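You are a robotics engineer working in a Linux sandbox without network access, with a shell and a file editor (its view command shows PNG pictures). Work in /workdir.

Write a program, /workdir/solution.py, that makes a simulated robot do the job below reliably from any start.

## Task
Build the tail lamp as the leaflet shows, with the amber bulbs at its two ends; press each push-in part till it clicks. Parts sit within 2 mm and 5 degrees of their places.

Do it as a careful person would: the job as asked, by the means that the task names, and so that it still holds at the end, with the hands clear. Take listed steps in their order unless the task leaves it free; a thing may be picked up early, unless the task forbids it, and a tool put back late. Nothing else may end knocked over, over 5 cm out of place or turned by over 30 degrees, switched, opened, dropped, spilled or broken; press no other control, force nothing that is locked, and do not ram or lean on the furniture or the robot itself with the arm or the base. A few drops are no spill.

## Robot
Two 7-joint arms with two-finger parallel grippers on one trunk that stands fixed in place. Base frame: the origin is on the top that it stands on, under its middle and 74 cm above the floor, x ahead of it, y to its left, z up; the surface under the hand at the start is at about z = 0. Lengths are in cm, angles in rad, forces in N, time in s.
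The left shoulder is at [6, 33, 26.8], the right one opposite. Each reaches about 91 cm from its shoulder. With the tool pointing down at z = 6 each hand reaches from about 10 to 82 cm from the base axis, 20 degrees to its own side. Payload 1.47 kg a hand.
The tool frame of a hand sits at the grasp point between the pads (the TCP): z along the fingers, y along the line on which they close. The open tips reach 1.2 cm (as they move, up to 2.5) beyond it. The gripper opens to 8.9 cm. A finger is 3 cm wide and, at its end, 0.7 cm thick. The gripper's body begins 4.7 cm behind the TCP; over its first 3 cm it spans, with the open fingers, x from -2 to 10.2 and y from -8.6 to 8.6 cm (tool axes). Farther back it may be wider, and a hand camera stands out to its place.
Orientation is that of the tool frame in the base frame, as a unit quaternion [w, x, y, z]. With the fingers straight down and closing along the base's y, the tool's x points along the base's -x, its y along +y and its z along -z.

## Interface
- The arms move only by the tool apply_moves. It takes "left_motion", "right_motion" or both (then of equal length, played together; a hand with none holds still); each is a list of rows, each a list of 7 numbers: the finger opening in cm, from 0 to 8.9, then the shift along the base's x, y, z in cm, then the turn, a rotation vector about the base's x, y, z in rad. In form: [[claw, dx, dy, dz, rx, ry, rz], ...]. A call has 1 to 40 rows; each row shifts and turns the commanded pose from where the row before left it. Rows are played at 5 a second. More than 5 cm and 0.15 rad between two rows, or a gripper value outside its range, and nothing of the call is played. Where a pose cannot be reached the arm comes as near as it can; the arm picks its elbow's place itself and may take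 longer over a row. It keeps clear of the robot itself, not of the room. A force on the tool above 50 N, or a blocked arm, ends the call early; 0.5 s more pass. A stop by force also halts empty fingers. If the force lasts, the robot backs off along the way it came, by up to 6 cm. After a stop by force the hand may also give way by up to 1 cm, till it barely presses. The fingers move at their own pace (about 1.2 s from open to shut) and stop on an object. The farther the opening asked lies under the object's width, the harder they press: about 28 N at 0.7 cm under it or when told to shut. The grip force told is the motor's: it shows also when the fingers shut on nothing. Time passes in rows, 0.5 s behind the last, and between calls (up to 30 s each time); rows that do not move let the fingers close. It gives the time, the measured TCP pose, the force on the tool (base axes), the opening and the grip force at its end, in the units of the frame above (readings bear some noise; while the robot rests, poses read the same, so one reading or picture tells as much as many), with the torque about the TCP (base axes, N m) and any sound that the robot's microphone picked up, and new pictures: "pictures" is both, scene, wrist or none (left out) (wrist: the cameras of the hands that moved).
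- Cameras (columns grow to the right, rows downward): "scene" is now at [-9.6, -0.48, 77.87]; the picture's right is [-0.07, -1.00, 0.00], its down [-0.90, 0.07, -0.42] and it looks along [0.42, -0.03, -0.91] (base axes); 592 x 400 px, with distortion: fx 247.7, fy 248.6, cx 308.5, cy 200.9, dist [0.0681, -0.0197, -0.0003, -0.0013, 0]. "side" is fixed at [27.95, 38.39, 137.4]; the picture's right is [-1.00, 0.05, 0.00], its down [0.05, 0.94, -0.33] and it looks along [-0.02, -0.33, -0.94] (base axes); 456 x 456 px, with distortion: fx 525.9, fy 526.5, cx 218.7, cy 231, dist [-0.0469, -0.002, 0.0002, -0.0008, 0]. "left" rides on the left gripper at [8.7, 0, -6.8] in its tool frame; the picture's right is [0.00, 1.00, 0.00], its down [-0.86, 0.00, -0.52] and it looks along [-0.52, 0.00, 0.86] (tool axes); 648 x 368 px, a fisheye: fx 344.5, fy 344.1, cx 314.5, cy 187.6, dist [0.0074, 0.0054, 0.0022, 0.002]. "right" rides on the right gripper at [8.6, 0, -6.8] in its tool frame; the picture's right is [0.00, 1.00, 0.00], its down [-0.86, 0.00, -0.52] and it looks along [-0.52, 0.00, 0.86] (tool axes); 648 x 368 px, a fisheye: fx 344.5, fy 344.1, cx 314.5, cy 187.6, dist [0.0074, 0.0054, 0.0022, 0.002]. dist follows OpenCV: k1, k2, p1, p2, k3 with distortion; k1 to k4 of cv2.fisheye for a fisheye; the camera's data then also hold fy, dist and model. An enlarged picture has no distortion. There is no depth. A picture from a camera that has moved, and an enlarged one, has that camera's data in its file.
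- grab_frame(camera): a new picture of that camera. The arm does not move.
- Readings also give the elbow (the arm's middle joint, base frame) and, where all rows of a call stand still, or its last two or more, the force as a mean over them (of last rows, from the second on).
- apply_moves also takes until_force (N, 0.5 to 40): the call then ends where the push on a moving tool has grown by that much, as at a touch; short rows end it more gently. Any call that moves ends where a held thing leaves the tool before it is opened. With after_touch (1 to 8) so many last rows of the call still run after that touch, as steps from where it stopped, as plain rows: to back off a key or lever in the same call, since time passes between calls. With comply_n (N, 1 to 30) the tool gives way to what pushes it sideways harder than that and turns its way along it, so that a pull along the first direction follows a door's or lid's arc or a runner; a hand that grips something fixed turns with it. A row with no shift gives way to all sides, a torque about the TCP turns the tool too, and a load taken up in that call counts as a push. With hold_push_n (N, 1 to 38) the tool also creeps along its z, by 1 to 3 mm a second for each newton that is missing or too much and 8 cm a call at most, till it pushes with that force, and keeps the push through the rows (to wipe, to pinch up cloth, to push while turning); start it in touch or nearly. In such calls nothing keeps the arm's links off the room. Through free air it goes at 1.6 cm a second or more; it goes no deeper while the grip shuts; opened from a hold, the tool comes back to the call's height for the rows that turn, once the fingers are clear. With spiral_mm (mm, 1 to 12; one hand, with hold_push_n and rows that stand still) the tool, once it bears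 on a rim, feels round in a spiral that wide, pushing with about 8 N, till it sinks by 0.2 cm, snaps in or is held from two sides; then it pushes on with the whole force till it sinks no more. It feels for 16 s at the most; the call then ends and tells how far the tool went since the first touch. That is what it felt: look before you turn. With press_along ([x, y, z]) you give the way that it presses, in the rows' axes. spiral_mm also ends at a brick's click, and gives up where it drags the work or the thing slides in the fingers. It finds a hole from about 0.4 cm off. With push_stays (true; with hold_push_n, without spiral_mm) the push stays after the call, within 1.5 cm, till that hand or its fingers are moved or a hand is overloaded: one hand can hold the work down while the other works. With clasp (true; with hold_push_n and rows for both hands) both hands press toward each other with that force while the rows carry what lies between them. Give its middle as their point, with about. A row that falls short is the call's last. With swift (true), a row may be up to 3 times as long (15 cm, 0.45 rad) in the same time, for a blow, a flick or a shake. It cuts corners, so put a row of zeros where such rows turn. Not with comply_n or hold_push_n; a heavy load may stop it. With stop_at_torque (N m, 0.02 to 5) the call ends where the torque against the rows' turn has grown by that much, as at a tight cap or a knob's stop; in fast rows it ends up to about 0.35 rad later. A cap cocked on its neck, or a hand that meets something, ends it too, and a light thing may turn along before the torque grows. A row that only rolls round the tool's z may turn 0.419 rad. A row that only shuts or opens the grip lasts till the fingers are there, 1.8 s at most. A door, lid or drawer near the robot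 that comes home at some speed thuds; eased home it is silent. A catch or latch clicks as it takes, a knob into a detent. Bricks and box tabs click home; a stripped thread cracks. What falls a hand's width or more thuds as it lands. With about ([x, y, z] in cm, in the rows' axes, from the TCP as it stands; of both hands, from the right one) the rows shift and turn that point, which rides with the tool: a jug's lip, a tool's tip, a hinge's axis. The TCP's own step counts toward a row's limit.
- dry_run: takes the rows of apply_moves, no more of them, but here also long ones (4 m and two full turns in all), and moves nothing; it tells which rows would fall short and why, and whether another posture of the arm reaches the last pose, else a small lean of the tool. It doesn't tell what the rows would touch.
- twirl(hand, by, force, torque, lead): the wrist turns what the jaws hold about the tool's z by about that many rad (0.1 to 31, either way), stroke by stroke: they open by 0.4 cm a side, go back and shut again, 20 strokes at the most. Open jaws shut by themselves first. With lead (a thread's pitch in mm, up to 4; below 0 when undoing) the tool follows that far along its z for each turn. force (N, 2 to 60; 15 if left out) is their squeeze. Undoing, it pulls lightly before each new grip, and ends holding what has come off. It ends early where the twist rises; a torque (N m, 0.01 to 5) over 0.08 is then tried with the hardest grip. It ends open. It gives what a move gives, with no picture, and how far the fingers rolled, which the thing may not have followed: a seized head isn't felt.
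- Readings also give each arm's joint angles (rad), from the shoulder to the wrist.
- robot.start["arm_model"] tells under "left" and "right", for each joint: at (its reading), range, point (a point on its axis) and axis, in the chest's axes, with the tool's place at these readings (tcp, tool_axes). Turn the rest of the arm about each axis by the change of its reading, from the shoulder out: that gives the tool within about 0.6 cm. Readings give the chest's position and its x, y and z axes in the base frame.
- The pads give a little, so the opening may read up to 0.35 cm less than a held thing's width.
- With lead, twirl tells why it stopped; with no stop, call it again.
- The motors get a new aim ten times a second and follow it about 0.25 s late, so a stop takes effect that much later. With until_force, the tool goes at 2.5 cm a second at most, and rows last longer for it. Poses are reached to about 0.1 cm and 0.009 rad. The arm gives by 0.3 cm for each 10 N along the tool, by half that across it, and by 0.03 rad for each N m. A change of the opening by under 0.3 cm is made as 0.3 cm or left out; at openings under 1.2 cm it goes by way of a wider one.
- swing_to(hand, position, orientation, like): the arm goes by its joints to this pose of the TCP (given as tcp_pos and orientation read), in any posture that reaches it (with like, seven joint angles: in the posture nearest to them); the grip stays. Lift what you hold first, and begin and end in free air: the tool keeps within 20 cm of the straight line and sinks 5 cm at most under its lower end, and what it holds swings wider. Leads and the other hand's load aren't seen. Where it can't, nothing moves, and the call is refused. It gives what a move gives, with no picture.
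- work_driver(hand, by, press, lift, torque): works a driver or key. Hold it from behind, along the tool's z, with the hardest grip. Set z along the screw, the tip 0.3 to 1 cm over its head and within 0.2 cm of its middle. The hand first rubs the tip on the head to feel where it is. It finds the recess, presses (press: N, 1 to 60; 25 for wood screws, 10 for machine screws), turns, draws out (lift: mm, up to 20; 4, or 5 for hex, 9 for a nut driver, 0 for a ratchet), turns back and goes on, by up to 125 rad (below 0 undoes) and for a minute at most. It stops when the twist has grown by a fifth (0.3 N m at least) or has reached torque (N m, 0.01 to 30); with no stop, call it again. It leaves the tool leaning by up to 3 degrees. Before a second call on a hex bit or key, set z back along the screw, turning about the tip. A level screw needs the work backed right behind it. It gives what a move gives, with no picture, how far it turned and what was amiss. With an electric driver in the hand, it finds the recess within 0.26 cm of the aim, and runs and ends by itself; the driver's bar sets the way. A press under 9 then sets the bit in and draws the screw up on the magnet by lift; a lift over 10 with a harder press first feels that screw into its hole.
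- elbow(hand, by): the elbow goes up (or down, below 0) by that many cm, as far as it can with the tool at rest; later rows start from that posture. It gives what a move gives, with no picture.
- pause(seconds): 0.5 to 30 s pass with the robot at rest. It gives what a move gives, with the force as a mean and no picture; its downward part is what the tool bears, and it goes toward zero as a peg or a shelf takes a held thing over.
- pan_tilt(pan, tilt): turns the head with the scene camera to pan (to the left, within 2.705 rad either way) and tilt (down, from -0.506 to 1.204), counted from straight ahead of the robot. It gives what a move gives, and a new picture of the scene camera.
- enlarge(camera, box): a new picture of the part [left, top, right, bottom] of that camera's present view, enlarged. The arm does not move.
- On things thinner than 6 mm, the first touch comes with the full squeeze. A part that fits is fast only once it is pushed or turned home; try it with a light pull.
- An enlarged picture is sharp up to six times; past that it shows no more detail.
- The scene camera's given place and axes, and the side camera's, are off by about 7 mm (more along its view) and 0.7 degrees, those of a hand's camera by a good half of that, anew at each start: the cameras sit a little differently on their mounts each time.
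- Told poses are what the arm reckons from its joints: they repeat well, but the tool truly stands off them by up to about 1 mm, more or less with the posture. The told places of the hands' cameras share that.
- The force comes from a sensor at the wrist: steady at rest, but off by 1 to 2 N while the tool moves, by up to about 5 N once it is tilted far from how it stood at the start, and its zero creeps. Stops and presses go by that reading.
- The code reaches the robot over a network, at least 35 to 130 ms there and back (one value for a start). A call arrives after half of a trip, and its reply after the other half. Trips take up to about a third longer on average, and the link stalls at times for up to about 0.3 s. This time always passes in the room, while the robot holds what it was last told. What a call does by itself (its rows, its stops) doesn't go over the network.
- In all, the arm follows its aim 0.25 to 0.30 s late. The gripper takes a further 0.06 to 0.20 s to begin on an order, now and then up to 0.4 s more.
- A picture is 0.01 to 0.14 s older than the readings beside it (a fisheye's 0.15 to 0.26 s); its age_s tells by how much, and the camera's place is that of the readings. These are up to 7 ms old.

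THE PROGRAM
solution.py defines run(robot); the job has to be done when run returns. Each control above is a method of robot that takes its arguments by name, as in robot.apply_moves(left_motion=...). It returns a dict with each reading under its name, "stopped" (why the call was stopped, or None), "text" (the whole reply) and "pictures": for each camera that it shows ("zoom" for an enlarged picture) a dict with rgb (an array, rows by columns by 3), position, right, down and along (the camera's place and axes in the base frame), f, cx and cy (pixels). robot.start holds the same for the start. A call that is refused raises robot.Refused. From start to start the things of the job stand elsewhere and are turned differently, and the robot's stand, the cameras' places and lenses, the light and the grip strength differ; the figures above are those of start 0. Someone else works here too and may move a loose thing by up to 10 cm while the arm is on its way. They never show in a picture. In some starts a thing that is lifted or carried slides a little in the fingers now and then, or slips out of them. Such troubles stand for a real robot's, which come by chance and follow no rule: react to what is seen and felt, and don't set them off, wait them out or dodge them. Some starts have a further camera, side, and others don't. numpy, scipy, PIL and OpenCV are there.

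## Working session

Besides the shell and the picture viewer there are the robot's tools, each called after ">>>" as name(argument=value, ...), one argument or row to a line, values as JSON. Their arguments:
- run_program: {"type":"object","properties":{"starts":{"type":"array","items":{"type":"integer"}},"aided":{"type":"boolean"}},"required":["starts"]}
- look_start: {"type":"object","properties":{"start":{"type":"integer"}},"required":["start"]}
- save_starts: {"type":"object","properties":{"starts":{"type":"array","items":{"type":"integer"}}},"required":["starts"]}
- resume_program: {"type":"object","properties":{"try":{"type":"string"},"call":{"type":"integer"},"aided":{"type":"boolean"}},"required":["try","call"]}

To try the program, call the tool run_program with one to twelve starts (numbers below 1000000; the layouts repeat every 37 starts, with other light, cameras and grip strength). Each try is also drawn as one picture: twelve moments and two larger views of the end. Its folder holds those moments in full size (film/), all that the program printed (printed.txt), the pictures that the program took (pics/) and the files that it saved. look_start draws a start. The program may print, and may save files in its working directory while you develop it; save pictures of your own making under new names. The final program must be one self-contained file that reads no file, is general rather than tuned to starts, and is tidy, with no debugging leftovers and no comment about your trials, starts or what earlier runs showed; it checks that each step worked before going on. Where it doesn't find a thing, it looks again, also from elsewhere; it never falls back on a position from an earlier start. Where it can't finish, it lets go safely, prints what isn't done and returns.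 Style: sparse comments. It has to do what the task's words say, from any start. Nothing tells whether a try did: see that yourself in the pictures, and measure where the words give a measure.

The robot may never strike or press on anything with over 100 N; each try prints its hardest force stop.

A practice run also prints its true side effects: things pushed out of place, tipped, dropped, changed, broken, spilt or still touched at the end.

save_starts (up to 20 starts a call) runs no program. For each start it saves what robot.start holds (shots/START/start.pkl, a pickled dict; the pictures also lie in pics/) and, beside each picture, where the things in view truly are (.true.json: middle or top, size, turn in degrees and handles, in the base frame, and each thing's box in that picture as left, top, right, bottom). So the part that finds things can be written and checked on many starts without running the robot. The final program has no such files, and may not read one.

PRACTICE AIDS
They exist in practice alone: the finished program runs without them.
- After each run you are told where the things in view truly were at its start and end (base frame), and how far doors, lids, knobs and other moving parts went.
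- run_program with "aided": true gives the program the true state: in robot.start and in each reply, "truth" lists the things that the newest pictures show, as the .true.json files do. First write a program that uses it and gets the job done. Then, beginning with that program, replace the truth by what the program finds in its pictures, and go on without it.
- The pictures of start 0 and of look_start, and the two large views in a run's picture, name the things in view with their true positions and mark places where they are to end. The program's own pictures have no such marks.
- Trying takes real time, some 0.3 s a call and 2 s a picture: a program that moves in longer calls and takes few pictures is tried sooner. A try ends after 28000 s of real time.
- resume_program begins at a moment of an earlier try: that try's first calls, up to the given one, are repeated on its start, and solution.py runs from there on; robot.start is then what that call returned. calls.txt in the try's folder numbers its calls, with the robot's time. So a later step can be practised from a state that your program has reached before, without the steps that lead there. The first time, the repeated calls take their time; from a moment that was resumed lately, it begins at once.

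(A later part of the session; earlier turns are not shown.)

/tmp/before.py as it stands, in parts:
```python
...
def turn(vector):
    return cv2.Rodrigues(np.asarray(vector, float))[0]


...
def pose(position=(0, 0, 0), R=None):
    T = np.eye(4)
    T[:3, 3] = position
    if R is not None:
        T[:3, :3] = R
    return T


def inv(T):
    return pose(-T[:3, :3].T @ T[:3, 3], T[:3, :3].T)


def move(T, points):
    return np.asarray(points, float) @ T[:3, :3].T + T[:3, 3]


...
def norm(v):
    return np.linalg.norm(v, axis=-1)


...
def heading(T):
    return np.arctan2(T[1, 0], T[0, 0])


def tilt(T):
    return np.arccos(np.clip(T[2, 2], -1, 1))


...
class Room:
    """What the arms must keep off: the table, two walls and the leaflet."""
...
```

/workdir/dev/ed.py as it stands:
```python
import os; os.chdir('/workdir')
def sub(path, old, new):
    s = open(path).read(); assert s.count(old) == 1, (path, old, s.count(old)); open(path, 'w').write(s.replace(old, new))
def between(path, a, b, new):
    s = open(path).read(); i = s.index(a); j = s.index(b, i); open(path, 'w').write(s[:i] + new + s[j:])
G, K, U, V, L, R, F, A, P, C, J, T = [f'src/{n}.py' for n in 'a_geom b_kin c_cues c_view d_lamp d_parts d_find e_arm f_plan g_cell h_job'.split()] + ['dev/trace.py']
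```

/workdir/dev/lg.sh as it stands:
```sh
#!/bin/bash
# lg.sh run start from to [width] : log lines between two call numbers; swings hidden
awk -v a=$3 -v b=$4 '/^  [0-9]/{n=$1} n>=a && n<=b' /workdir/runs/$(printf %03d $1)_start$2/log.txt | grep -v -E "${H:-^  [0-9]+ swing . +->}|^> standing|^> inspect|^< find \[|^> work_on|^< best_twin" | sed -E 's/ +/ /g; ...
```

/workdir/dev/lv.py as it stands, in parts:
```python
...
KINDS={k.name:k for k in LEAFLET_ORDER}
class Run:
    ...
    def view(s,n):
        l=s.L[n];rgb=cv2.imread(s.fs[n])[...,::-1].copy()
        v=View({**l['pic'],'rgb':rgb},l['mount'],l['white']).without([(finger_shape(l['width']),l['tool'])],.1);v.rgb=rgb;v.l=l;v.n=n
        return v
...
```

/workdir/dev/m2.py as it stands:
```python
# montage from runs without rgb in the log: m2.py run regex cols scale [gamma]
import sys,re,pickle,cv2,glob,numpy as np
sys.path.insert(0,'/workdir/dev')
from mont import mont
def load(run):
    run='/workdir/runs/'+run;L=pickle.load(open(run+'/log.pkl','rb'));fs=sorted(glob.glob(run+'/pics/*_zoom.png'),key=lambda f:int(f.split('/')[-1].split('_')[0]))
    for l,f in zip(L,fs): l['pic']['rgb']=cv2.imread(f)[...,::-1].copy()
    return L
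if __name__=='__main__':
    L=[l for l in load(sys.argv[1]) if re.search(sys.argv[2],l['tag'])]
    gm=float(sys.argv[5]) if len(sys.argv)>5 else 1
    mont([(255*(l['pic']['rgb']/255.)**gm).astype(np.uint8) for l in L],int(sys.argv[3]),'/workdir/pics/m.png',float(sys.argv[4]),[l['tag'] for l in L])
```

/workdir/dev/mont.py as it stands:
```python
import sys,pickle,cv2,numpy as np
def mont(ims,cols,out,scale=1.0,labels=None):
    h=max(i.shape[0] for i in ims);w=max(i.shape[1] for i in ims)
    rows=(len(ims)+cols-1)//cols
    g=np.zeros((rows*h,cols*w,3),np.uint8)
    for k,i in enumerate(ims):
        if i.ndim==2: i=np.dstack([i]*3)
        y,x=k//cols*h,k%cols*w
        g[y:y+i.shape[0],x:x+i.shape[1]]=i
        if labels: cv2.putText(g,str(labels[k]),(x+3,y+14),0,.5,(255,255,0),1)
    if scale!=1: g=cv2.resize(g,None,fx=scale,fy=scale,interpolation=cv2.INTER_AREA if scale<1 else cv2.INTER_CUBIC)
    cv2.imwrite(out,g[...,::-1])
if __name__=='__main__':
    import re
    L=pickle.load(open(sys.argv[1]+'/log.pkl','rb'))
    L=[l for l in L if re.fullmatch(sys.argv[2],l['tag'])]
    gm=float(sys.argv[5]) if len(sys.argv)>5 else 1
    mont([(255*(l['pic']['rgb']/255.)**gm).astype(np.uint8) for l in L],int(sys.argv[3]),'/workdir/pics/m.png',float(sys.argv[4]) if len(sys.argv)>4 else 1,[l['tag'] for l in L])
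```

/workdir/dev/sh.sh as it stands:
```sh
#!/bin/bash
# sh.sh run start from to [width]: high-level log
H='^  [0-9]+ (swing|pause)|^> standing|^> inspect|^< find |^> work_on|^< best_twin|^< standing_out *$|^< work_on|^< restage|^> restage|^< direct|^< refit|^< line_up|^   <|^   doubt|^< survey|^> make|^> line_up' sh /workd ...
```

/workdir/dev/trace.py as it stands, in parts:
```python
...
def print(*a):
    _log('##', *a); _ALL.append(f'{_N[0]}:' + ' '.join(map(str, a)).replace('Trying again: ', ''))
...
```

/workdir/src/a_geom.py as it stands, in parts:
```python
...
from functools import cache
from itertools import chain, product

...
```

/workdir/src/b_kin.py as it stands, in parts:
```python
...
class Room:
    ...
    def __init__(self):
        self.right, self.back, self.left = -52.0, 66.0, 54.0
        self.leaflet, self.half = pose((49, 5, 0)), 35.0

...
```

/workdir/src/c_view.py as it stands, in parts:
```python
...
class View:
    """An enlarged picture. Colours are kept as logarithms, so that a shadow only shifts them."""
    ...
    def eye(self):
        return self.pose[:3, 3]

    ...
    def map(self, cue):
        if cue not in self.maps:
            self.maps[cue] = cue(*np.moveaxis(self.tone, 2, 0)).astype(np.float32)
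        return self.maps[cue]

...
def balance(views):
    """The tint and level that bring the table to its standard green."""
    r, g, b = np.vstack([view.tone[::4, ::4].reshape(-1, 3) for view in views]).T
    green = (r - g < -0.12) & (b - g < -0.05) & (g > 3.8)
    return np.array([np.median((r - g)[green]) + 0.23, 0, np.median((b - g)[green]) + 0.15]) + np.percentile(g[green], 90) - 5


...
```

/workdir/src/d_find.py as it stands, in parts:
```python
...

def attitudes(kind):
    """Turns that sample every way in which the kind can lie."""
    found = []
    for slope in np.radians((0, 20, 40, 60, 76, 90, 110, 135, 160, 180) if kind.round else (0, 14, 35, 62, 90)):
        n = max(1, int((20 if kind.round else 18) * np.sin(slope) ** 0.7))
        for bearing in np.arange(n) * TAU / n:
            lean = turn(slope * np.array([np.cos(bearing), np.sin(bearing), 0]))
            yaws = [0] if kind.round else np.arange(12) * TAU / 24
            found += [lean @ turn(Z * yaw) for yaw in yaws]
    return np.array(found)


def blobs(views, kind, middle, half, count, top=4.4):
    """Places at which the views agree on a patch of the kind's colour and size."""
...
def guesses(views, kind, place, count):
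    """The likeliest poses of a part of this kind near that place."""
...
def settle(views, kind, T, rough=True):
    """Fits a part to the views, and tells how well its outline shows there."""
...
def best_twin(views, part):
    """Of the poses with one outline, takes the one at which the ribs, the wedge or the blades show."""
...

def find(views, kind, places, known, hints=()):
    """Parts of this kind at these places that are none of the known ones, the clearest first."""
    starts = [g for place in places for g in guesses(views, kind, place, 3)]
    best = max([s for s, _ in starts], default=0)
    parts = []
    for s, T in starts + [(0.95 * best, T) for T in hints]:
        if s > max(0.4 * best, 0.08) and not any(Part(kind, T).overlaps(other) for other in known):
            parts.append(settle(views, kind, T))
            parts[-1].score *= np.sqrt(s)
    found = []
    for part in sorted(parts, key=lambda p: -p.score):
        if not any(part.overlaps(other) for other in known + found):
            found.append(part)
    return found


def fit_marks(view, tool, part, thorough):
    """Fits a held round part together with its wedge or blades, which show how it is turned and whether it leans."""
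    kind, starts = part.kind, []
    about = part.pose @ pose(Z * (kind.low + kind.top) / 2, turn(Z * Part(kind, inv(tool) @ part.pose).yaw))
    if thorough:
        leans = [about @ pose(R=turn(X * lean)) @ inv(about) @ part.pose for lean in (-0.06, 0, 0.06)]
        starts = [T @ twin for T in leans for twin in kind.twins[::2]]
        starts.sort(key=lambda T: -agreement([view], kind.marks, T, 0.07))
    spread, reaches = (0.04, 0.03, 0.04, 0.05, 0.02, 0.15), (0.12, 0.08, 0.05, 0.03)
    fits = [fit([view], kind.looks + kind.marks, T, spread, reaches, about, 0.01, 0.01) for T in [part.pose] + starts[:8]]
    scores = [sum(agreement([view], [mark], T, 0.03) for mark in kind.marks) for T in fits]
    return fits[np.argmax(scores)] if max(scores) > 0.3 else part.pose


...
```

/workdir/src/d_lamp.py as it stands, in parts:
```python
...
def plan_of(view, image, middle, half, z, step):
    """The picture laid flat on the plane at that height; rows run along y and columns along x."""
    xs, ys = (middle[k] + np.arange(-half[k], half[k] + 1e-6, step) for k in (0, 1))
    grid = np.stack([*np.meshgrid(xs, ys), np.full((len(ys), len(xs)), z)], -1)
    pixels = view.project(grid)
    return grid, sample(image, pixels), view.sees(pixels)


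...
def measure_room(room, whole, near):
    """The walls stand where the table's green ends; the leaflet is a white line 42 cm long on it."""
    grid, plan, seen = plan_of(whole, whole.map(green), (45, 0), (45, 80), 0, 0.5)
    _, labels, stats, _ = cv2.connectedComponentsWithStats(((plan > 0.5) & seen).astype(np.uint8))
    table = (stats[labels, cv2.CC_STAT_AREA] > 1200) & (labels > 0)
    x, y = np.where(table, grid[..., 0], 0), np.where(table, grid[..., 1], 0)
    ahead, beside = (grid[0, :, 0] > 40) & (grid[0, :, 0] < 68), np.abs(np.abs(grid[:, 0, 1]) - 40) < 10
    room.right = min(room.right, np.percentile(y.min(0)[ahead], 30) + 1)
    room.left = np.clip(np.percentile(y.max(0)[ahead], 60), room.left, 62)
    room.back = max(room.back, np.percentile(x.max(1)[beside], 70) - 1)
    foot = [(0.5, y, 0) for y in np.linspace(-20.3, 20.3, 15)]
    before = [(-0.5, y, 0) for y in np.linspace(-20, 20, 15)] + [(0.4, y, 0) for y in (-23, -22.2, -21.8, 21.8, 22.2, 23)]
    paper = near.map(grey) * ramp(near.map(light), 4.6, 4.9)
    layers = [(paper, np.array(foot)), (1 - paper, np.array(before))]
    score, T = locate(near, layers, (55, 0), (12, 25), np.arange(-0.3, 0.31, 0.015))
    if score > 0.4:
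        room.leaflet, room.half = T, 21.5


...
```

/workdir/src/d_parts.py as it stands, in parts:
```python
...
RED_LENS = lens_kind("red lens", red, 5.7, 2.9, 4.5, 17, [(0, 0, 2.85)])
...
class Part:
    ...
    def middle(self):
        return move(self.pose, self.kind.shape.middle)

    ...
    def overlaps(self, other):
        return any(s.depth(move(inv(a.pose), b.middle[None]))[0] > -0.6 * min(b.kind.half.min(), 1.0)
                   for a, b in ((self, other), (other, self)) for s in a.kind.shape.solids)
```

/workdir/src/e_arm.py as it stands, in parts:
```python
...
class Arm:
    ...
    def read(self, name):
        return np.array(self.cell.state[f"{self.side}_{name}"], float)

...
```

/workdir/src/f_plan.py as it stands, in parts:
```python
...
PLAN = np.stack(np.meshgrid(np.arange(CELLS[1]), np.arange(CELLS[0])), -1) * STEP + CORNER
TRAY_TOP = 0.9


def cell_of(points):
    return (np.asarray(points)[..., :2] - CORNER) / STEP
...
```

View /workdir/pics/m.png

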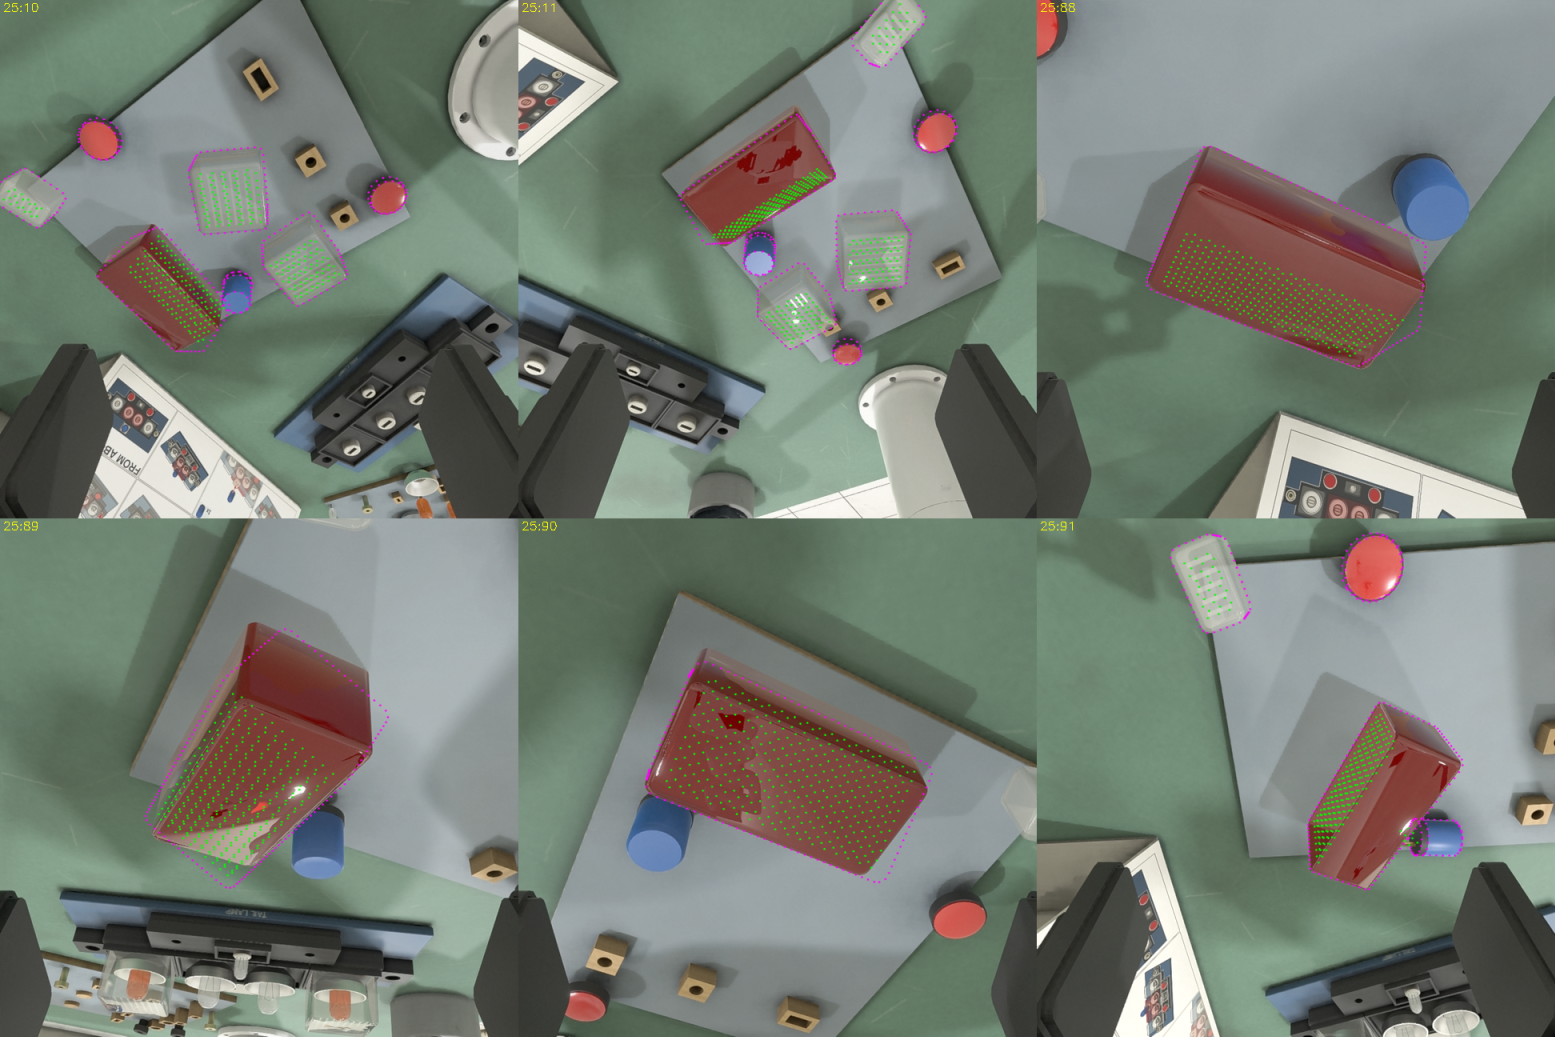

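View /workdir/runs/036_start30/film.png

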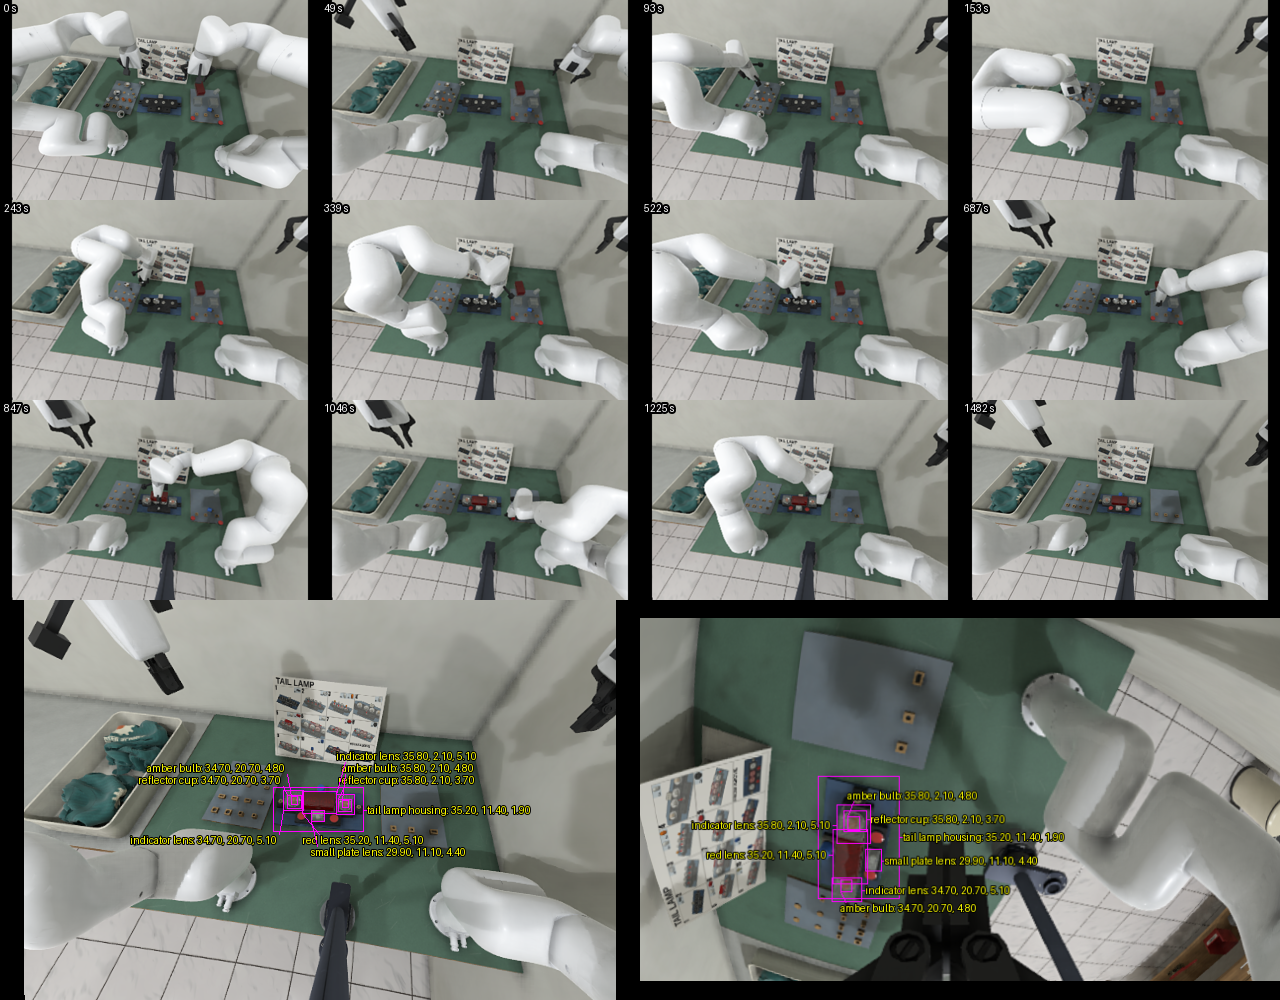

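```bash
cd /workdir; cat dev/lv.py | cut -c1-220; cat > /tmp/t23.py <<'E'
import sys; sys.argv=['x']
exec(open('/workdir/dev/lv.py').read().split("if __name__")[0])
E
ls runs/036_start30/pics | head -5
```

```text
# views of a real run: R=Run(17,4); v=R.view(102); python dev/lv.py run start:V,V,.. [start:V..] [c=cols] [s=scale] [crop=cm]
exec(open('/workdir/dev/off.py').read())
KINDS={k.name:k for k in LEAFLET_ORDER}
class Run:
    def __init__(s,run,start):
        d=f'/workdir/runs/{run:03d}_start{start}';s.L=pickle.load(open(d+'/log.pkl','rb'));s.start=start
        s.fs=sorted(glob.glob(d+'/pics/*_zoom.png'),key=lambda f:int(f.split('/')[-1].split('_')[0]))
    def view(s,n):
        l=s.L[n];rgb=cv2.imread(s.fs[n])[...,::-1].copy()
        v=View({**l['pic'],'rgb':rgb},l['mount'],l['white']).without([(finger_shape(l['width']),l['tool'])],.1);v.rgb=rgb;v.l=l;v.n=n
        return v
def overlay(v,fits=None,crop=0,gamma=.8):
    im=(255*(v.rgb/255.)**gamma).astype(np.uint8);c=None
    for name,T in v.l['fits'] if fits is None else fits:
        if name=='housing': im=dots(v,move(T,HOUSING.edges(move(inv(T),v.eye),9/v.scale(T[:3,3]))[0]),(0,255,255),im,6)
        else:
            k=KINDS[name];im=show(v,k.shape,T,(255,0,255),im,8);c=move(T,k.shape.middle) if c is None else c
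            for sh,_ in k.marks: im=show(v,sh,T,(0,255,0),im,12)
    if crop and c is not None:
        z=im.shape[0]/(2*crop*v.scale(c));u=v.project(c)
        im=cv2.warpAffine(im,np.array([[z,0,im.shape[1]/2-z*u[0]],[0,z,im.shape[0]/2-z*u[1]]]),im.shape[1::-1],flags=cv2.INTER_CUBIC)
    return im
if __name__=='__main__' and sys.argv[0].endswith('lv.py'):
    o=dict(a.split('=') for a in sys.argv[2:] if '=' in a);ims=[];tags=[]
    for a in sys.argv[2:]:
        if ':' in a:
            R=Run(int(sys.argv[1]),int(a.split(':')[0]))
            for n in map(int,a.split(':')[1].split(',')):
                ims.append(overlay(R.view(n),[] if 'raw' in o else None,float(o.get('crop',0)),float(o.get('g',.8))));tags.append(f'{R.start}:{n}')
    mont(ims,int(o.get('c',3)),'/workdir/pics/m.png',float(o.get('s',.7)),tags)
000_left.json
000_left.png
000_right.json
000_right.png
000_scene.json
```

```bash
cd /workdir; cat dev/off.py | cut -c1-200 | head -30; cat > /tmp/t23.py <<'E'
exec(open('/workdir/dev/lv.py').read())
import json
ims=[];tags=[]
for run,start in [(36,s) for s in (20,21,22,23,24,25,26,27,28,29,30,192)]:
    R=Run(run,start); pics=[{**R.L[n]['pic'],'rgb':cv2.imread(R.fs[n])[...,::-1].copy()} for n in (0,1)]
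    white=balance([View(pics[1])]); whole,near=(View(p,white=white) for p in pics); room=Room(); measure_room(room,whole,near)
    grid,plan,seen=plan_of(whole,pics[0]['rgb'],(35,0),(50,80),0,0.4)
    im=np.ascontiguousarray((plan*seen[...,None]).transpose(1,0,2)[::-1,::-1]); 
    px=lambda x,y:(int((80-y)/.4),int((85-x)/.4))
    cv2.line(im,px(-15,room.right),px(85,room.right),(255,0,0));cv2.line(im,px(room.back,-80),px(room.back,80),(255,0,0));cv2.line(im,px(-15,room.left),px(85,room.left),(255,0,0))
    ims.append(im);tags.append(f'{start} {room.right:.0f} {room.back:.0f} {room.left:.0f}')
mont(ims,3,'/workdir/pics/m.png',1.2,tags)
E
python /tmp/t23.py
```

```text
# offline loader
import sys,pickle,glob,json,time,os
for f in('a_geom','b_kin','c_cues','c_view','d_lamp','d_parts','d_find','e_arm','f_plan'):
    if os.path.exists(f'/workdir/src/{f}.py'): exec(compile(open(f'/workdir/src/{f}.py').read(),f,'exec'))
sys.path.insert(0,'/workdir/dev')
from mont import mont
from m2 import load
np.set_printoptions(precision=3,suppress=True,linewidth=170)
SETS={**{s:f'007_start{s}' for s in(0,1,3)},**{s:f'009_start{s}' for s in(2,4,7,8,9,10,11,13,16,17)}}
def truth(s):
    seen={}
    for f in glob.glob(f'/workdir/shots/{s%37}/pics/*.true.json'):
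        for t in json.load(open(f))['things']: seen[(t['name'],tuple(t['centre']))]=t
    return list(seen.values())
def mkview(l,mount=np.eye(4),white=np.zeros(3)):
    v=View(l['pic'],mount,white);v.rgb=l['pic']['rgb'];v.tag=l['tag']
    if l['cam']!='scene': v=v.without([(finger_shape(l['state'][l['cam']+'_gripper_width']),v.told@inv(CAMERA))],.15 if mount[0,3] else .8)
    return v
def dots(v,P,col=(255,0,255),im=None,r=5):
    im=v.rgb.copy() if im is None else im
    for u in v.project(P):
        if abs(u).max()<5000: cv2.circle(im,tuple((u*8).round().astype(int)),r,col,-1,cv2.LINE_AA,3)
    return im
def show(v,shape,T,col=(255,0,255),im=None,px=4):
    return dots(v,move(T,shape.edges(move(inv(T),v.eye),px/v.scale(T[:3,3]))[0]),col,im)
M=pickle.load(open('/workdir/dev/mounts.pkl','rb'))
def survey(s,h,L=None):
    L=L or load(SETS[s]);ls=[l for l in L if l['tag'].startswith('S'+h)]
    w=balance([View(l['pic']) for l in ls]);vs=[mkview(l,M[s,h][0],w) for l in ls]
    return [v.without([(HOUSING,M[s,h][1])]+fixtures(room_of(s,L)),.3) for v in vs]
```

View /workdir/pics/m.png

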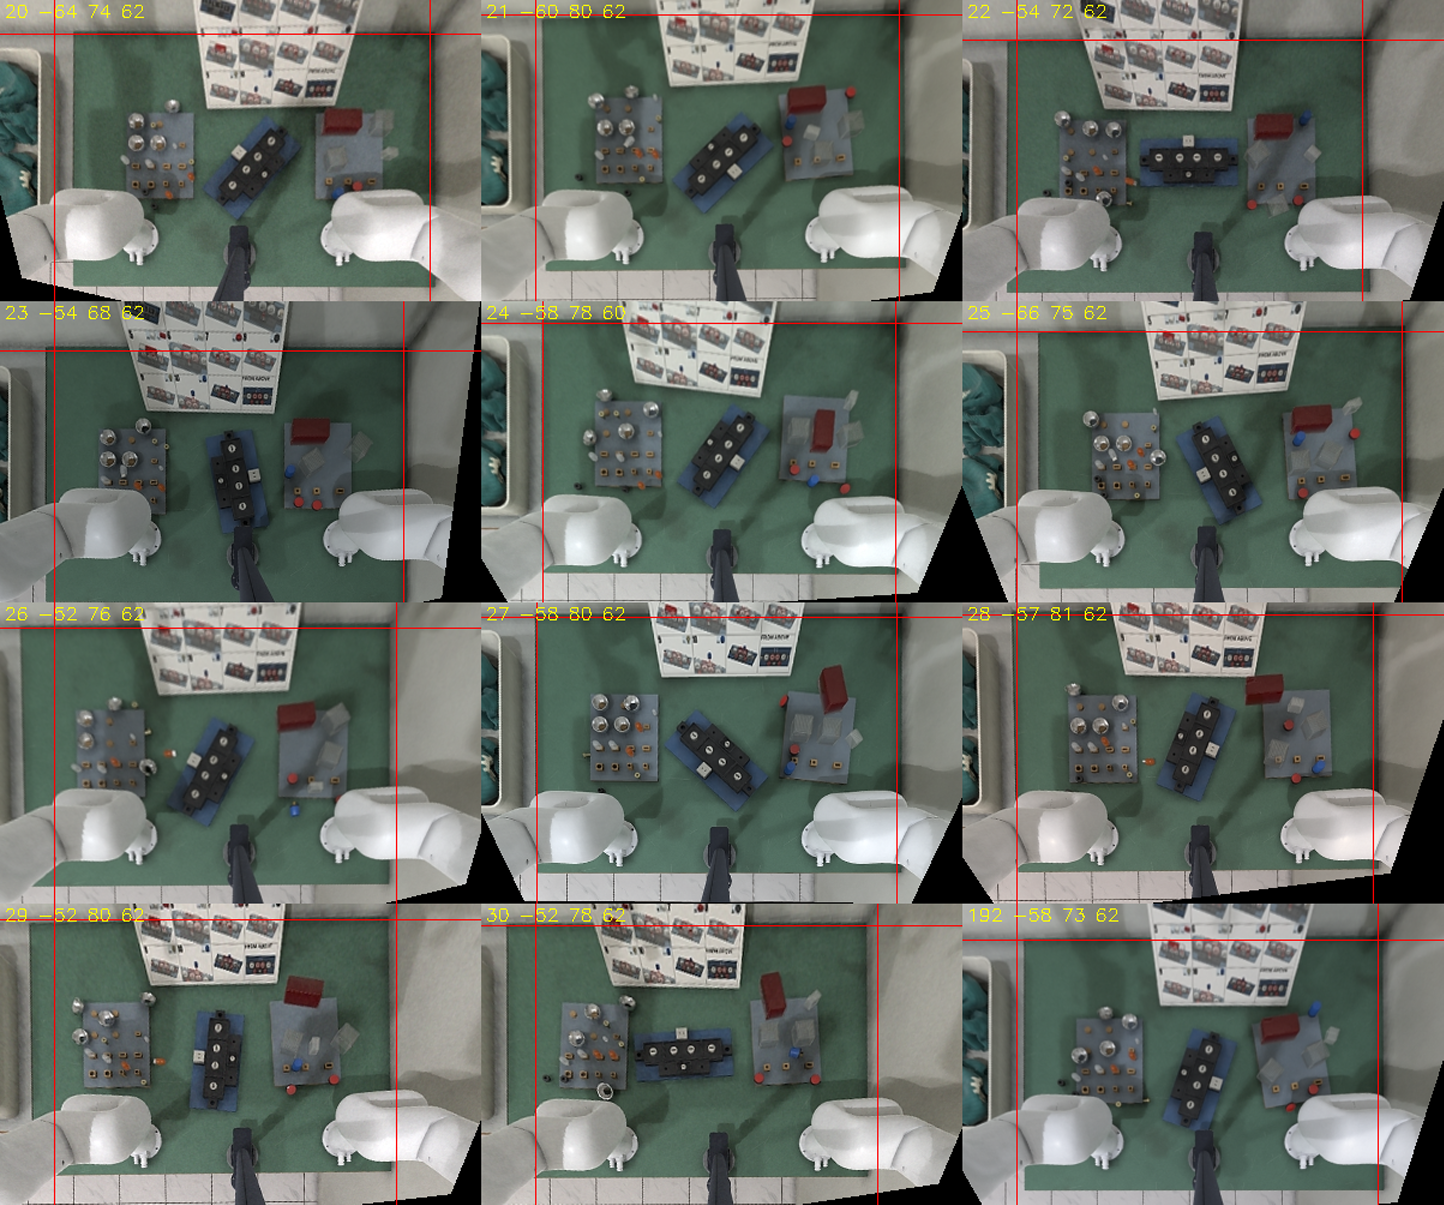

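```bash
cd /workdir; python - <<'E'
exec(open('/workdir/dev/ed.py').read())
between(L,"    table = (stats[labels","    foot = [","""    middle = labels[np.abs(grid[..., 1]) < 45]
    table = (stats[labels, cv2.CC_STAT_AREA] > 1200) & np.isin(labels, middle[middle > 0])
    x, y = np.where(table, grid[..., 0], 0), np.where(table, grid[..., 1], 0)
    ahead, beside = (grid[0, :, 0] > 40) & (grid[0, :, 0] < 64), np.abs(np.abs(grid[:, 0, 1]) - 37) < 9
    room.right = min(room.right, np.percentile(y.min(0)[ahead], 30) + 1)
    room.left = max(room.left, np.percentile(y.max(0)[ahead], 60))
    room.back = max(room.back, np.percentile(x.max(1)[beside], 70) - 1)
""")
sub(K,"-52.0, 66.0, 54.0","-46.0, 60.0, 48.0")
E
cat > /tmp/t23.py <<'E'
exec(open('/workdir/dev/lv.py').read())
out={}
for d in sorted(glob.glob('runs/03[0-6]_start*')):
    run,start=int(d[5:8]),int(d.split('start')[1])
    try: R=Run(run,start)
    except Exception: continue
    if len(R.L)<2 or R.L[0]['cam']!='scene': continue
    pics=[{**R.L[n]['pic'],'rgb':cv2.imread(R.fs[n])[...,::-1].copy()} for n in (0,1)]
    white=balance([View(pics[1])]); whole,near=(View(p,white=white) for p in pics); room=Room(); measure_room(room,whole,near)
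    out.setdefault(start%37,[]).append(f'{room.right:.0f}/{room.left:.0f}/{room.back:.0f}'+('' if room.half<30 else '!'))
for k in sorted(out): print(k,*out[k])
E
python /tmp/t23.py; grep -n "room.left\|room.right\|room.back" src/*.py | cut -c1-170
```

```text
0 -65/55/76 -62/54/72
1 -66/53/74
2 -60/58/80
3 -62/56/80
5 -54/66/80 -56/62/78
7 -61/59/74 -58/59/73 -58/59/72
8 -51/67/72
9 -53/65/74
10 -65/54/74 -64/54/74
11 -54/66/72
12 -59/61/78 -56/60/76 -60/58/80
13 -52/66/74
14 -68/50/72
15 -54/64/72 -54/64/72 -52/67/74
16 -54/66/74 -54/65/74 -54/66/74
18 -57/60/78 -58/61/78
19 -60/60/80
20 -64/56/74
21 -60/59/80
22 -54/65/71
23 -54/64/68
24 -58/60/78
25 -66/54/75
26 -48/72/76
27 -58/62/80
28 -57/62/81
29 -48/70/79
30 -47/71/78
src/d_lamp.py:102:    room.right = min(room.right, np.percentile(y.min(0)[ahead], 30) + 1)
src/d_lamp.py:103:    room.left = max(room.left, np.percentile(y.max(0)[ahead], 60))
src/d_lamp.py:104:    room.back = max(room.back, np.percentile(x.max(1)[beside], 70) - 1)
src/f_plan.py:112:        bare = (self.heights < level) & (x > 1) & (x < room.back - 3) & (y > room.right + 3) & (y < room.left - 2)
src/g_cell.py:136:        self.room.right, self.room.back = self.room.right + dy, self.room.back + dx
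src/g_cell.py:147:        return [p for p in places if room.gap(p + Z, 0) > 0.5 and gap_to_robot(p, 0.2) > 0 and p[1] < room.left - 1
```

```bash
cd /workdir; cat > /tmp/t24.py <<'E'
exec(open('/workdir/dev/lv.py').read())
R=Run(36,25); k=RED_LENS; T0=pose((42.2,-32.4,.9),turn(Z*np.radians(94)))
def p(T): return f'{move(T,k.shape.middle).round(2)} t{np.degrees(tilt(T)):.0f} y{np.degrees(heading(T)):.0f}'
ims=[]
for ns in ((10,11,12,13),(88,89,90)):
    vs=[R.view(n) for n in ns]
    a=settle(vs,k,T0); print('true',p(a.pose),a.score)
    places=blobs(vs,k,np.array([40,-32]),(10,10),3); print(places)
    for place in [places[0],np.array([41.58,-32.12,3.73])]:
      for s,T in guesses(vs,k,place,3):
        a=settle(vs,k,T); print(round(s,2),p(T),'->',p(a.pose),round(a.score,2))
    for v in vs[:3]: ims.append(np.dstack([(255*v.map(red)).astype(np.uint8)]*3))
mont(ims,3,'/workdir/pics/m.png',.6,['']*6)
E
python /tmp/t24.py
```

```text
true [ 42.12 -32.28   3.08] t0 y94 0.6274901149229136
[[ 41.   -28.5    3.75]
 [ 43.   -36.     3.75]]
0.68 [ 42.19 -32.07   3.75] t14 y90 -> [ 41.87 -32.16   3.42] t9 y94 0.45
0.67 [ 42.19 -32.07   3.75] t90 y100 -> [ 42.19 -32.05   3.14] t77 y94 0.45
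0.66 [ 41.6  -32.07   3.75] t62 y90 -> [ 41.58 -32.12   3.73] t59 y94 0.45
0.69 [ 41.58 -32.12   3.73] t62 y90 -> [ 41.58 -32.12   3.73] t59 y94 0.45
0.68 [ 41.58 -32.12   3.73] t14 y91 -> [ 41.86 -32.14   3.42] t9 y94 0.44
0.67 [ 42.18 -32.72   3.73] t90 y100 -> [ 41.89 -32.15   3.23] t86 y94 0.41
true [ 42.11 -32.34   3.17] t0 y94 0.5400942911524312
[[ 42.5  -28.5    3.75]
 [ 41.5  -36.5    3.75]
 [ 38.5  -31.5    1.25]]
0.58 [ 41.9  -32.07   3.75] t62 y90 -> [ 41.48 -32.37   4.14] t55 y94 0.4
0.57 [ 41.9  -32.07   3.75] t14 y89 -> [ 42.05 -32.34   3.8 ] t27 y94 0.44
0.52 [ 41.9  -32.07   3.75] t90 y100 -> [ 41.92 -32.36   3.43] t101 y94 0.44
0.63 [ 42.18 -32.12   3.73] t62 y90 -> [ 41.94 -32.13   3.16] t69 y90 0.0
0.61 [ 42.18 -32.12   3.73] t90 y100 -> [ 41.92 -32.36   3.43] t101 y94 0.44
0.61 [ 42.18 -32.12   3.73] t14 y89 -> [ 42.05 -32.35   3.79] t27 y94 0.45
```

```bash
cd /workdir; python - <<'E'
exec(open('/workdir/dev/ed.py').read())
between(F,"def find(views","def fit_marks",'''def laid_flat(part):
    """The poses in which a box rests on the tray, on each of its faces, with its most level edge as it is."""
    shape, edge = part.kind.shape, part.pose[:3, np.abs(part.pose[2, :3]).argmin()]
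    for axes in permutations(range(3)):
        R = turn(Z * np.arctan2(edge[1], edge[0])) @ np.eye(3)[:, axes]
        R[:, 0] *= np.linalg.det(R)
        yield pose(np.r_[(part.middle - R @ shape.middle)[:2], TRAY_TOP - (shape.corners @ R[2]).min()], R)


def find(views, kind, places, known, hints=()):
    """Parts of this kind at these places that are none of the known ones, the clearest first."""
    starts = [g for place in places for g in guesses(views, kind, place, 3)]
    best = max([s for s, _ in starts], default=0)
    fits = [(np.sqrt(s), settle(views, kind, T)) for s, T in starts + [(0.95 * best, T) for T in hints]
            if s > max(0.4 * best, 0.08) and not any(Part(kind, T).overlaps(other) for other in known)]
    found = []
    for weight, part in sorted(fits, key=lambda f: -f[0] * f[1].score):
        if any(part.overlaps(other) for other in known + found):
            continue
        if not kind.round and part.score > 0.25:
            part = max([part] + [settle(views, kind, T) for T in laid_flat(part)], key=lambda p: p.score)
        found.append(Part(kind, part.pose, weight * part.score))
    return sorted(found, key=lambda p: -p.score)


''')
sub(G,"from itertools import chain, product","from itertools import chain, permutations, product")
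sub(P,"TRAY_TOP = 0.9\n","")
sub(F,"def attitudes(kind):","TRAY_TOP = 0.9\n\n\ndef attitudes(kind):")
E
cat > /tmp/t24.py <<'E'
exec(open('/workdir/dev/lv.py').read())
def p(k,T): return f'{move(T,k.shape.middle).round(2)} t{np.degrees(tilt(T)):.0f} y{np.degrees(heading(T)):.0f}'
import re
for d in sorted(glob.glob('runs/03[56]_start*'))[int(sys.argv[1])::2]:
    run,start=int(d[5:8]),int(d.split('start')[1]); R=Run(run,start); n=0
    while n<len(R.L)-2:
        l=R.L[n]
        if 'inspect' in l['tag'] and l['fits'] and 'lens' in l['fits'][0][0]:
            k,T0=KINDS[l['fits'][0][0]],l['fits'][0][1]
            ns=[m for m in range(n,n+3) if R.L[m].get('fits') and R.L[m]['fits'][0][1] is T0]
            vs=[R.view(m) for m in ns]; t=time.time()
            f=find(vs,k,[move(T0,k.shape.middle)],[],[T0])
            if f:
                a=f[0]; s0=settle(vs,k,T0,False).score; s1=settle(vs,k,a.pose,False).score; best_twin(vs,a)
                D=inv(T0)@a.pose
                if tilt(D)>.04 or norm(a.middle-move(T0,k.shape.middle))>.1: print(run,start,n,k.name,p(k,T0),round(s0,2),'->',p(k,a.pose),round(s1,2),f'{time.time()-t:.1f}s',flush=True)
            else: print(run,start,n,'none')
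            n+=len(ns)
        else: n+=1
E
(timeout 560 python /tmp/t24.py 0 > /tmp/o1.txt 2>&1 &  timeout 560 python /tmp/t24.py 1 > /tmp/o2.txt 2>&1; wait); cat /tmp/o1.txt /tmp/o2.txt | cut -c1-200 | head -50
```

```text
36 25 88 red lens [ 42.05 -32.35   3.79] t27 y94 0.44 -> [ 42.11 -32.33   3.16] t0 y94 0.55 1.6s
36 28 108 red lens [ 51.68 -20.62   3.44] t71 y92 0.42 -> [ 51.86 -20.6    2.88] t6 y91 0.55 1.6s
```

```bash
cd /workdir; grep -n "work_on grommet" runs/036_start26/log.txt | head -2; grep -n "<grommet" runs/036_start26/log.txt | head -4 | cut -c1-250; sh dev/sh.sh 36 26 560 900 | cut -c1-180 | head -120
```

```text
715:> work_on grommet {[-14.3    0.     1.45] t0 y0}
744:> work_on grommet {[-14.3    0.     1.45] t0 y0}
33:< find [V13 V14 V15 V16] grommet = [<grommet [19.82 47.87  1.77] t2 y-0 s0.52> <grommet [15.51 53.37  0.85] t4 y-0 s0.52> <grommet [23.4  48.46  1.45] t85 y22 s0.25> <grommet [29.08 33.11  1.62] t160 y-159 s0.20> <grommet [29.15 43.14  1.13] t58 y
45:   <grommet [19.82 47.87  1.77] t2 y-0 s0.52>
46:   <grommet [15.51 53.37  0.85] t4 y-0 s0.52>
50:   doubtful <steel collar [47.14 32.43  2.78] t159 y-118 s0.38> <grommet [23.4  48.46  1.45] t85 y22 s0.25> <clear bulb [28.19 29.82  4.46] t58 y-13 s0.26> <small bulb [32.3  20.54  1.8 ] t53 y-7 s0.24> 10.1s
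 560 l [0 0 0] hold_push_n=5 -> [28.94 1.08 5.71] t19 w3.17 g27 
< insert = False
> press left < reflector [29.14 1.55 2.77] t0 y-29> {[5.8 -5.3 1.8] t0 y0}
 565 l [0 0 -5.62]  -> [29.19 1.49 6.11] t0 w0.00 g22 STOP touch 
 566 l [0 0 0] hold_push_n=17.6 -> [29.15 1.47 5.97] t1 w0.00 g22 HEARD snap 
 567 l [0 0 0] hold_push_n=32 -> [29.14 1.48 5.96] t1 w0.00 g22 
< press = True
insp V112 <grommet [19.76 47.87 1.77] t1 y0 s0.52>
> pick left <grommet [19.76 47.87 1.77] t1 y0 s0.52> {[-0.03 -0.02 3.63] t160 y-141} 2.20
 583 l [-0.01 0.01 -7.1 ]  -> [19.77 47.86 4.54] t21 w2.84 g0 
held V115 = <grommet [-1 -0.01 2.57] t160 y-139 s0.82> moved [-0.03 -0.01 -0.06] [0 0 0]
> insert left {[-14.3 0 1.45] t0 y0}
## Trying again: the grommet cannot be fitted as it is held.
> put_aside left
> set_down left {[34.31 20.38 3.68] t160 y-150}
 590 l [0 0 -9.25]  -> [34.34 20.39 3.63] t20 w1.96 g6 STOP touch 
insp V116 <grommet [34.38 20.32 0.92] t1 y0>
> pick right <grommet [34.38 20.32 0.92] t1 y0> {[-0.02 0.02 3.54] t170 y-53} 2.20
 608 r [0 0 -7.83]  -> [34.34 20.38 3.46] t9 w2.88 g0 
held V119 = <grommet [0.38 0 2.44] t171 y-53 s0.65> moved [-0.06 0 -0.07] [0 -0.02 0 ]
> insert right {[-14.3 0 1.45] t0 y0}
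## Trying again: the grommet cannot be fitted as it is held.
> put_aside right
> set_down right {[28.05 -7.51 3.39] t171 y30}
 615 r [0 0 -9.25]  -> [28.03 -7.5 3.41] t9 w1.96 g9 STOP touch 
insp V120 <grommet [28.03 -7.57 0.92] t2 y0>
> pick right <grommet [28.03 -7.57 0.92] t2 y0> {[-0.01 -0.03 3.54] t170 y79} 2.20
 631 r [0 0 -7.82]  -> [27.98 -7.63 3.45] t8 w2.93 g0 
held V123 = <grommet [0.42 -0.01 2.5 ] t172 y79 s0.76> moved [-0.02 -0.01 0.01] [0 -0.03 0 ]
> insert right {[-14.3 0 1.45] t0 y0}
held V124 = <grommet [0.42 -0.01 2.5 ] t172 y79 s0.76> moved [0 0 0] [0 0 0]
 640 r [-0.12 0.07 -7.69]  -> [13.98 16.01 5.15] t9 w2.20 g15 STOP touch 
 641 r [0 0 0] hold_push_n=5 -> [13.98 16 5.14] t8 w2.20 g15 
< insert = False
> press right <grommet [14.03 15.98 2.38] t0 y-29> {[-14.3 0 1.45] t0 y0}
## Trying again: the fingers find no way to press the grommet.
insp V125 <grommet [13.75 16.62 1.92] t69 y35>
insp V128 <grommet [13.72 16.58 2.04] t72 y40>
> shove left <grommet [13.72 16.58 2.04] t72 y40>
 667 l [0 0 -6.11]  -> [12.89 16.88 5.88] t20 w0.00 g20 STOP touch 
 668 l [-1.73 1 0 ] hold_push_n=4 -> [11.23 17.86 4.32] t20 w0.00 g20 
< shove = True
insp V131 <grommet [17.51 16.84 1.99] t87 y-26>
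insp V134 <grommet [17.71 16.67 1.83] t94 y-35>
> shove left <grommet [17.71 16.67 1.83] t94 y-35>
< shove = False
## Trying again: the fingers find no way to the grommet.
## Trying again: the grommet is not where it was.
> survey [17.71 16.67 1 ] 30
insp V144 <grommet [15.47 53.44 0.91] t2 y0 s0.52>
> pick left <grommet [15.47 53.44 0.91] t2 y0 s0.52> {[-0.02 -0.02 3.63] t160 y-136} 2.20
 730 l [0.01 -0.01 -7.97]  -> [15.48 53.47 3.56] t22 w2.93 g0 
held V147 = <grommet [-0.88 0 2.6 ] t160 y-134 s0.74> moved [0.07 0 0.13] [0 0 0]
> insert left {[-14.3 0 1.45] t0 y0}
## Trying again: the grommet cannot be fitted as it is held.
> put_aside left
> set_down left {[35.09 20.05 3.67] t160 y90}
 737 l [0 0 -9.25]  -> [35.13 19.97 3.59] t20 w1.87 g4 STOP touch 
insp V148 <grommet [35.15 19.94 0.86] t1 y-0>
> pick left <grommet [35.15 19.94 0.86] t1 y-0> {[-0.02 0.03 3.63] t160 y119} 2.20
 753 l [-0.02 -0.01 -8 ]  -> [35.19 20.05 3.67] t19 w2.88 g0 
held V151 = <grommet [-0.96 0 2.71] t160 y118 s0.75> moved [0.04 0 0.08] [0 0 0]
> insert left {[-14.3 0 1.45] t0 y0}
## Trying again: the grommet cannot be fitted as it is held.
> put_aside left
> set_down left {[33.59 24.44 3.8 ] t160 y90}
 760 l [0 0 -9.25]  -> [33.62 24.45 3.67] t20 w1.96 g8 STOP touch 
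insp V152 <grommet [33.65 24.63 0.91] t1 y0>
> pick left <grommet [33.65 24.63 0.91] t1 y0> {[-0.01 0.03 3.63] t160 y101} 2.20
 775 l [-0.03 0 -7.98]  -> [33.75 24.63 3.65] t21 w2.88 g0 
held V155 = <grommet [-0.96 0 2.58] t160 y100 s0.84> moved [-0.01 0 -0.01] [0 -0.01 0 ]
> insert left {[-14.3 0 1.45] t0 y0}
## Trying again: the grommet cannot be fitted as it is held.
> put_aside left
> set_down left {[34.49 24.31 3.68] t160 y-120}
 782 l [0 0 -9.25]  -> [34.49 24.33 3.62] t21 w1.87 g4 STOP touch 
insp V156 <grommet [34.59 24.51 0.92] t1 y0>
> pick left <grommet [34.59 24.51 0.92] t1 y0> {[-0.03 0.01 3.63] t160 y165} 2.20
 797 l [0 0 -7.92]  -> [34.53 24.53 3.63] t20 w2.84 g0 
held V159 = <grommet [-1 0 2.49] t160 y164 s0.81> moved [-0.03 0 -0.06] [0 0 0]
> insert left {[-14.3 0 1.45] t0 y0}
held V160 = <grommet [-1 0 2.49] t160 y164 s0.81> moved [0 0 0] [0 0 0]
 806 l [0.16 0.03 -7.71]  -> [14.12 15.92 6.94] t20 w1.96 g6 STOP touch 
## Trying again: the hand met something on its way down.
> put_aside left
> set_down left {[29.92 22.84 3.6 ] t160 y150}
 811 l [0 0 -9.25]  -> [29.95 22.83 3.27] t20 w1.91 g7 STOP touch 
> survey [14.09 15.95 1 ] 30
insp V165 <grommet [30.01 22.81 0.91] t1 y-0>
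> pick right <grommet [30.01 22.81 0.91] t1 y-0> {[-0.64 0.01 3.51] t170 y-1} 2.20
 841 r [0 0 -7.89]  -> [29.35 22.81 3.49] t9 w2.93 g0 
held V168 = <grommet [0.98 0 2.32] t171 y-1 s0.73> moved [-0.09 0 -0.1 ] [0 -0.02 0 ]
> insert right {[-14.3 0 1.45] t0 y0}
held V169 = <grommet [0.98 0 2.32] t171 y-1 s0.73> moved [0 0 0] [0 0 0]
 850 r [-0.15 0.05 -7.73]  -> [13.46 16.35 6.84] t9 w1.87 g5 STOP touch 
## Trying again: the hand met something on its way down.
> put_aside right
> set_down right {[23.46 -5.41 3.37] t171 y30}
 853 r [0 0 -9.25]  -> [23.46 -5.39 3.25] t9 w1.87 g5 STOP touch 
> survey [13.47 16.27 1 ] 30
insp V174 <grommet [24.07 -5.1 0.9 ] t1 y0>
> pick left <grommet [24.07 -5.1 0.9 ] t1 y0> {[0.27 0.31 3.77] t160 y49} 2.20
 880 l [-0.02 0.02 -7.84]  -> [24.43 -4.84 3.84] t20 w2.88 g0 
held V177 = <grommet [-1.45 0 2.54] t160 y50 s0.77> moved [-0.04 0 -0.07] [0 0 0]
> insert left {[-14.3 0 1.45] t0 y0}
held V178 = <grommet [-1.45 0 2.54] t160 y50 s0.77> moved [0 0 0] [0 0 0]
## Trying again: the hand would meet the robot.
> put_aside left
> set_down left {[29.59 22.55 3.81] t160 y-150}
 899 l [0 0 -9.25]  -> [29.64 22.51 3.79] t20 w1.96 g10 STOP touch 
```

```bash
cd /workdir; python dev/lv.py 36 26:124,125,126,127,128,129,130,131,160 c=3 s=0.8 crop=7 g=.55 2>&1 | tail -3; sh dev/lg.sh 36 26 639 668 200 | head -40
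```

```text
 640 r [-0.12 0.07 -7.69]  -> [13.98 16.01 5.15] t9 F[0.1 0.9 0.7] w2.20 g15 STOP touch 
 641 r [0 0 0] hold_push_n=5 -> [13.98 16 5.14] t8 F[-0.4 0.9 4 ] w2.20 g15 
 642 r [0 0 0] -> [14.01 15.99 5.13] t8 F[0.6 1 4.4] w2.53 g0 
 643 r [0 0 6.46] -> [14.01 15.95 11.39] t8 F[0.6 1.1 -0.4] w2.53 g0 
< insert = False
> press right <grommet [14.03 15.98 2.38] t0 y-29 s1.00> {[-14.3 0 1.45] t0 y0}
## Trying again: the fingers find no way to press the grommet.
< inspect = [left [V125 V126 V127]] <grommet [13.75 16.62 1.92] t69 y35 s1.00>
< refit_housing [V125 V126 V127] = [{[26.61 8.97 -0.02] t0 y-29} 0.56] moved [0.08 -0.06 0 ] -0.008
< direct <grommet [13.75 16.62 1.92] t69 y35 s1.00> {[14.03 15.98 1.45] t0 y-29} = None
< direct <grommet [13.75 16.62 1.92] t69 y35 s1.00> {[14.03 15.98 1.45] t0 y-29} = None
> restage left <grommet [13.75 16.62 1.92] t69 y35 s1.00> {[-14.3 0 1.45] t0 y0}
< restage = False
> make_room left <grommet [13.75 16.62 1.92] t69 y35 s1.00>
< work_on = False
< inspect = [left [V128 V129 V130]] <grommet [13.72 16.58 2.04] t72 y40 s1.00>
< refit_housing [V128 V129 V130] = [{[26.64 8.98 0.01] t0 y-29} 0.59] moved [0.11 -0.06 0 ] -0.008
< direct <grommet [13.72 16.58 2.04] t72 y40 s1.00> {[14.03 15.98 1.45] t0 y-29} = None
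< direct <grommet [13.72 16.58 2.04] t72 y40 s1.00> {[14.03 15.98 1.45] t0 y-29} = None
> restage left <grommet [13.72 16.58 2.04] t72 y40 s1.00> {[-14.3 0 1.45] t0 y0}
< restage = False
> make_room left <grommet [13.72 16.58 2.04] t72 y40 s1.00>
> shove left <grommet [13.72 16.58 2.04] t72 y40 s1.00>
 665 l [0 0 0] -> [8.58 15.78 13.61] t23 F[0.3 -0.6 -0.5] w0.00 g20 
 667 l [0 0 -6.11]  -> [12.89 16.88 5.88] t20 F[0.3 -0.1 -0.6] w0.00 g20 STOP touch 
 668 l [-1.73 1 0 ] hold_push_n=4 -> [11.23 17.86 4.32] t20 F[0.7 -0.2 -0.6] w0.00 g20 
```

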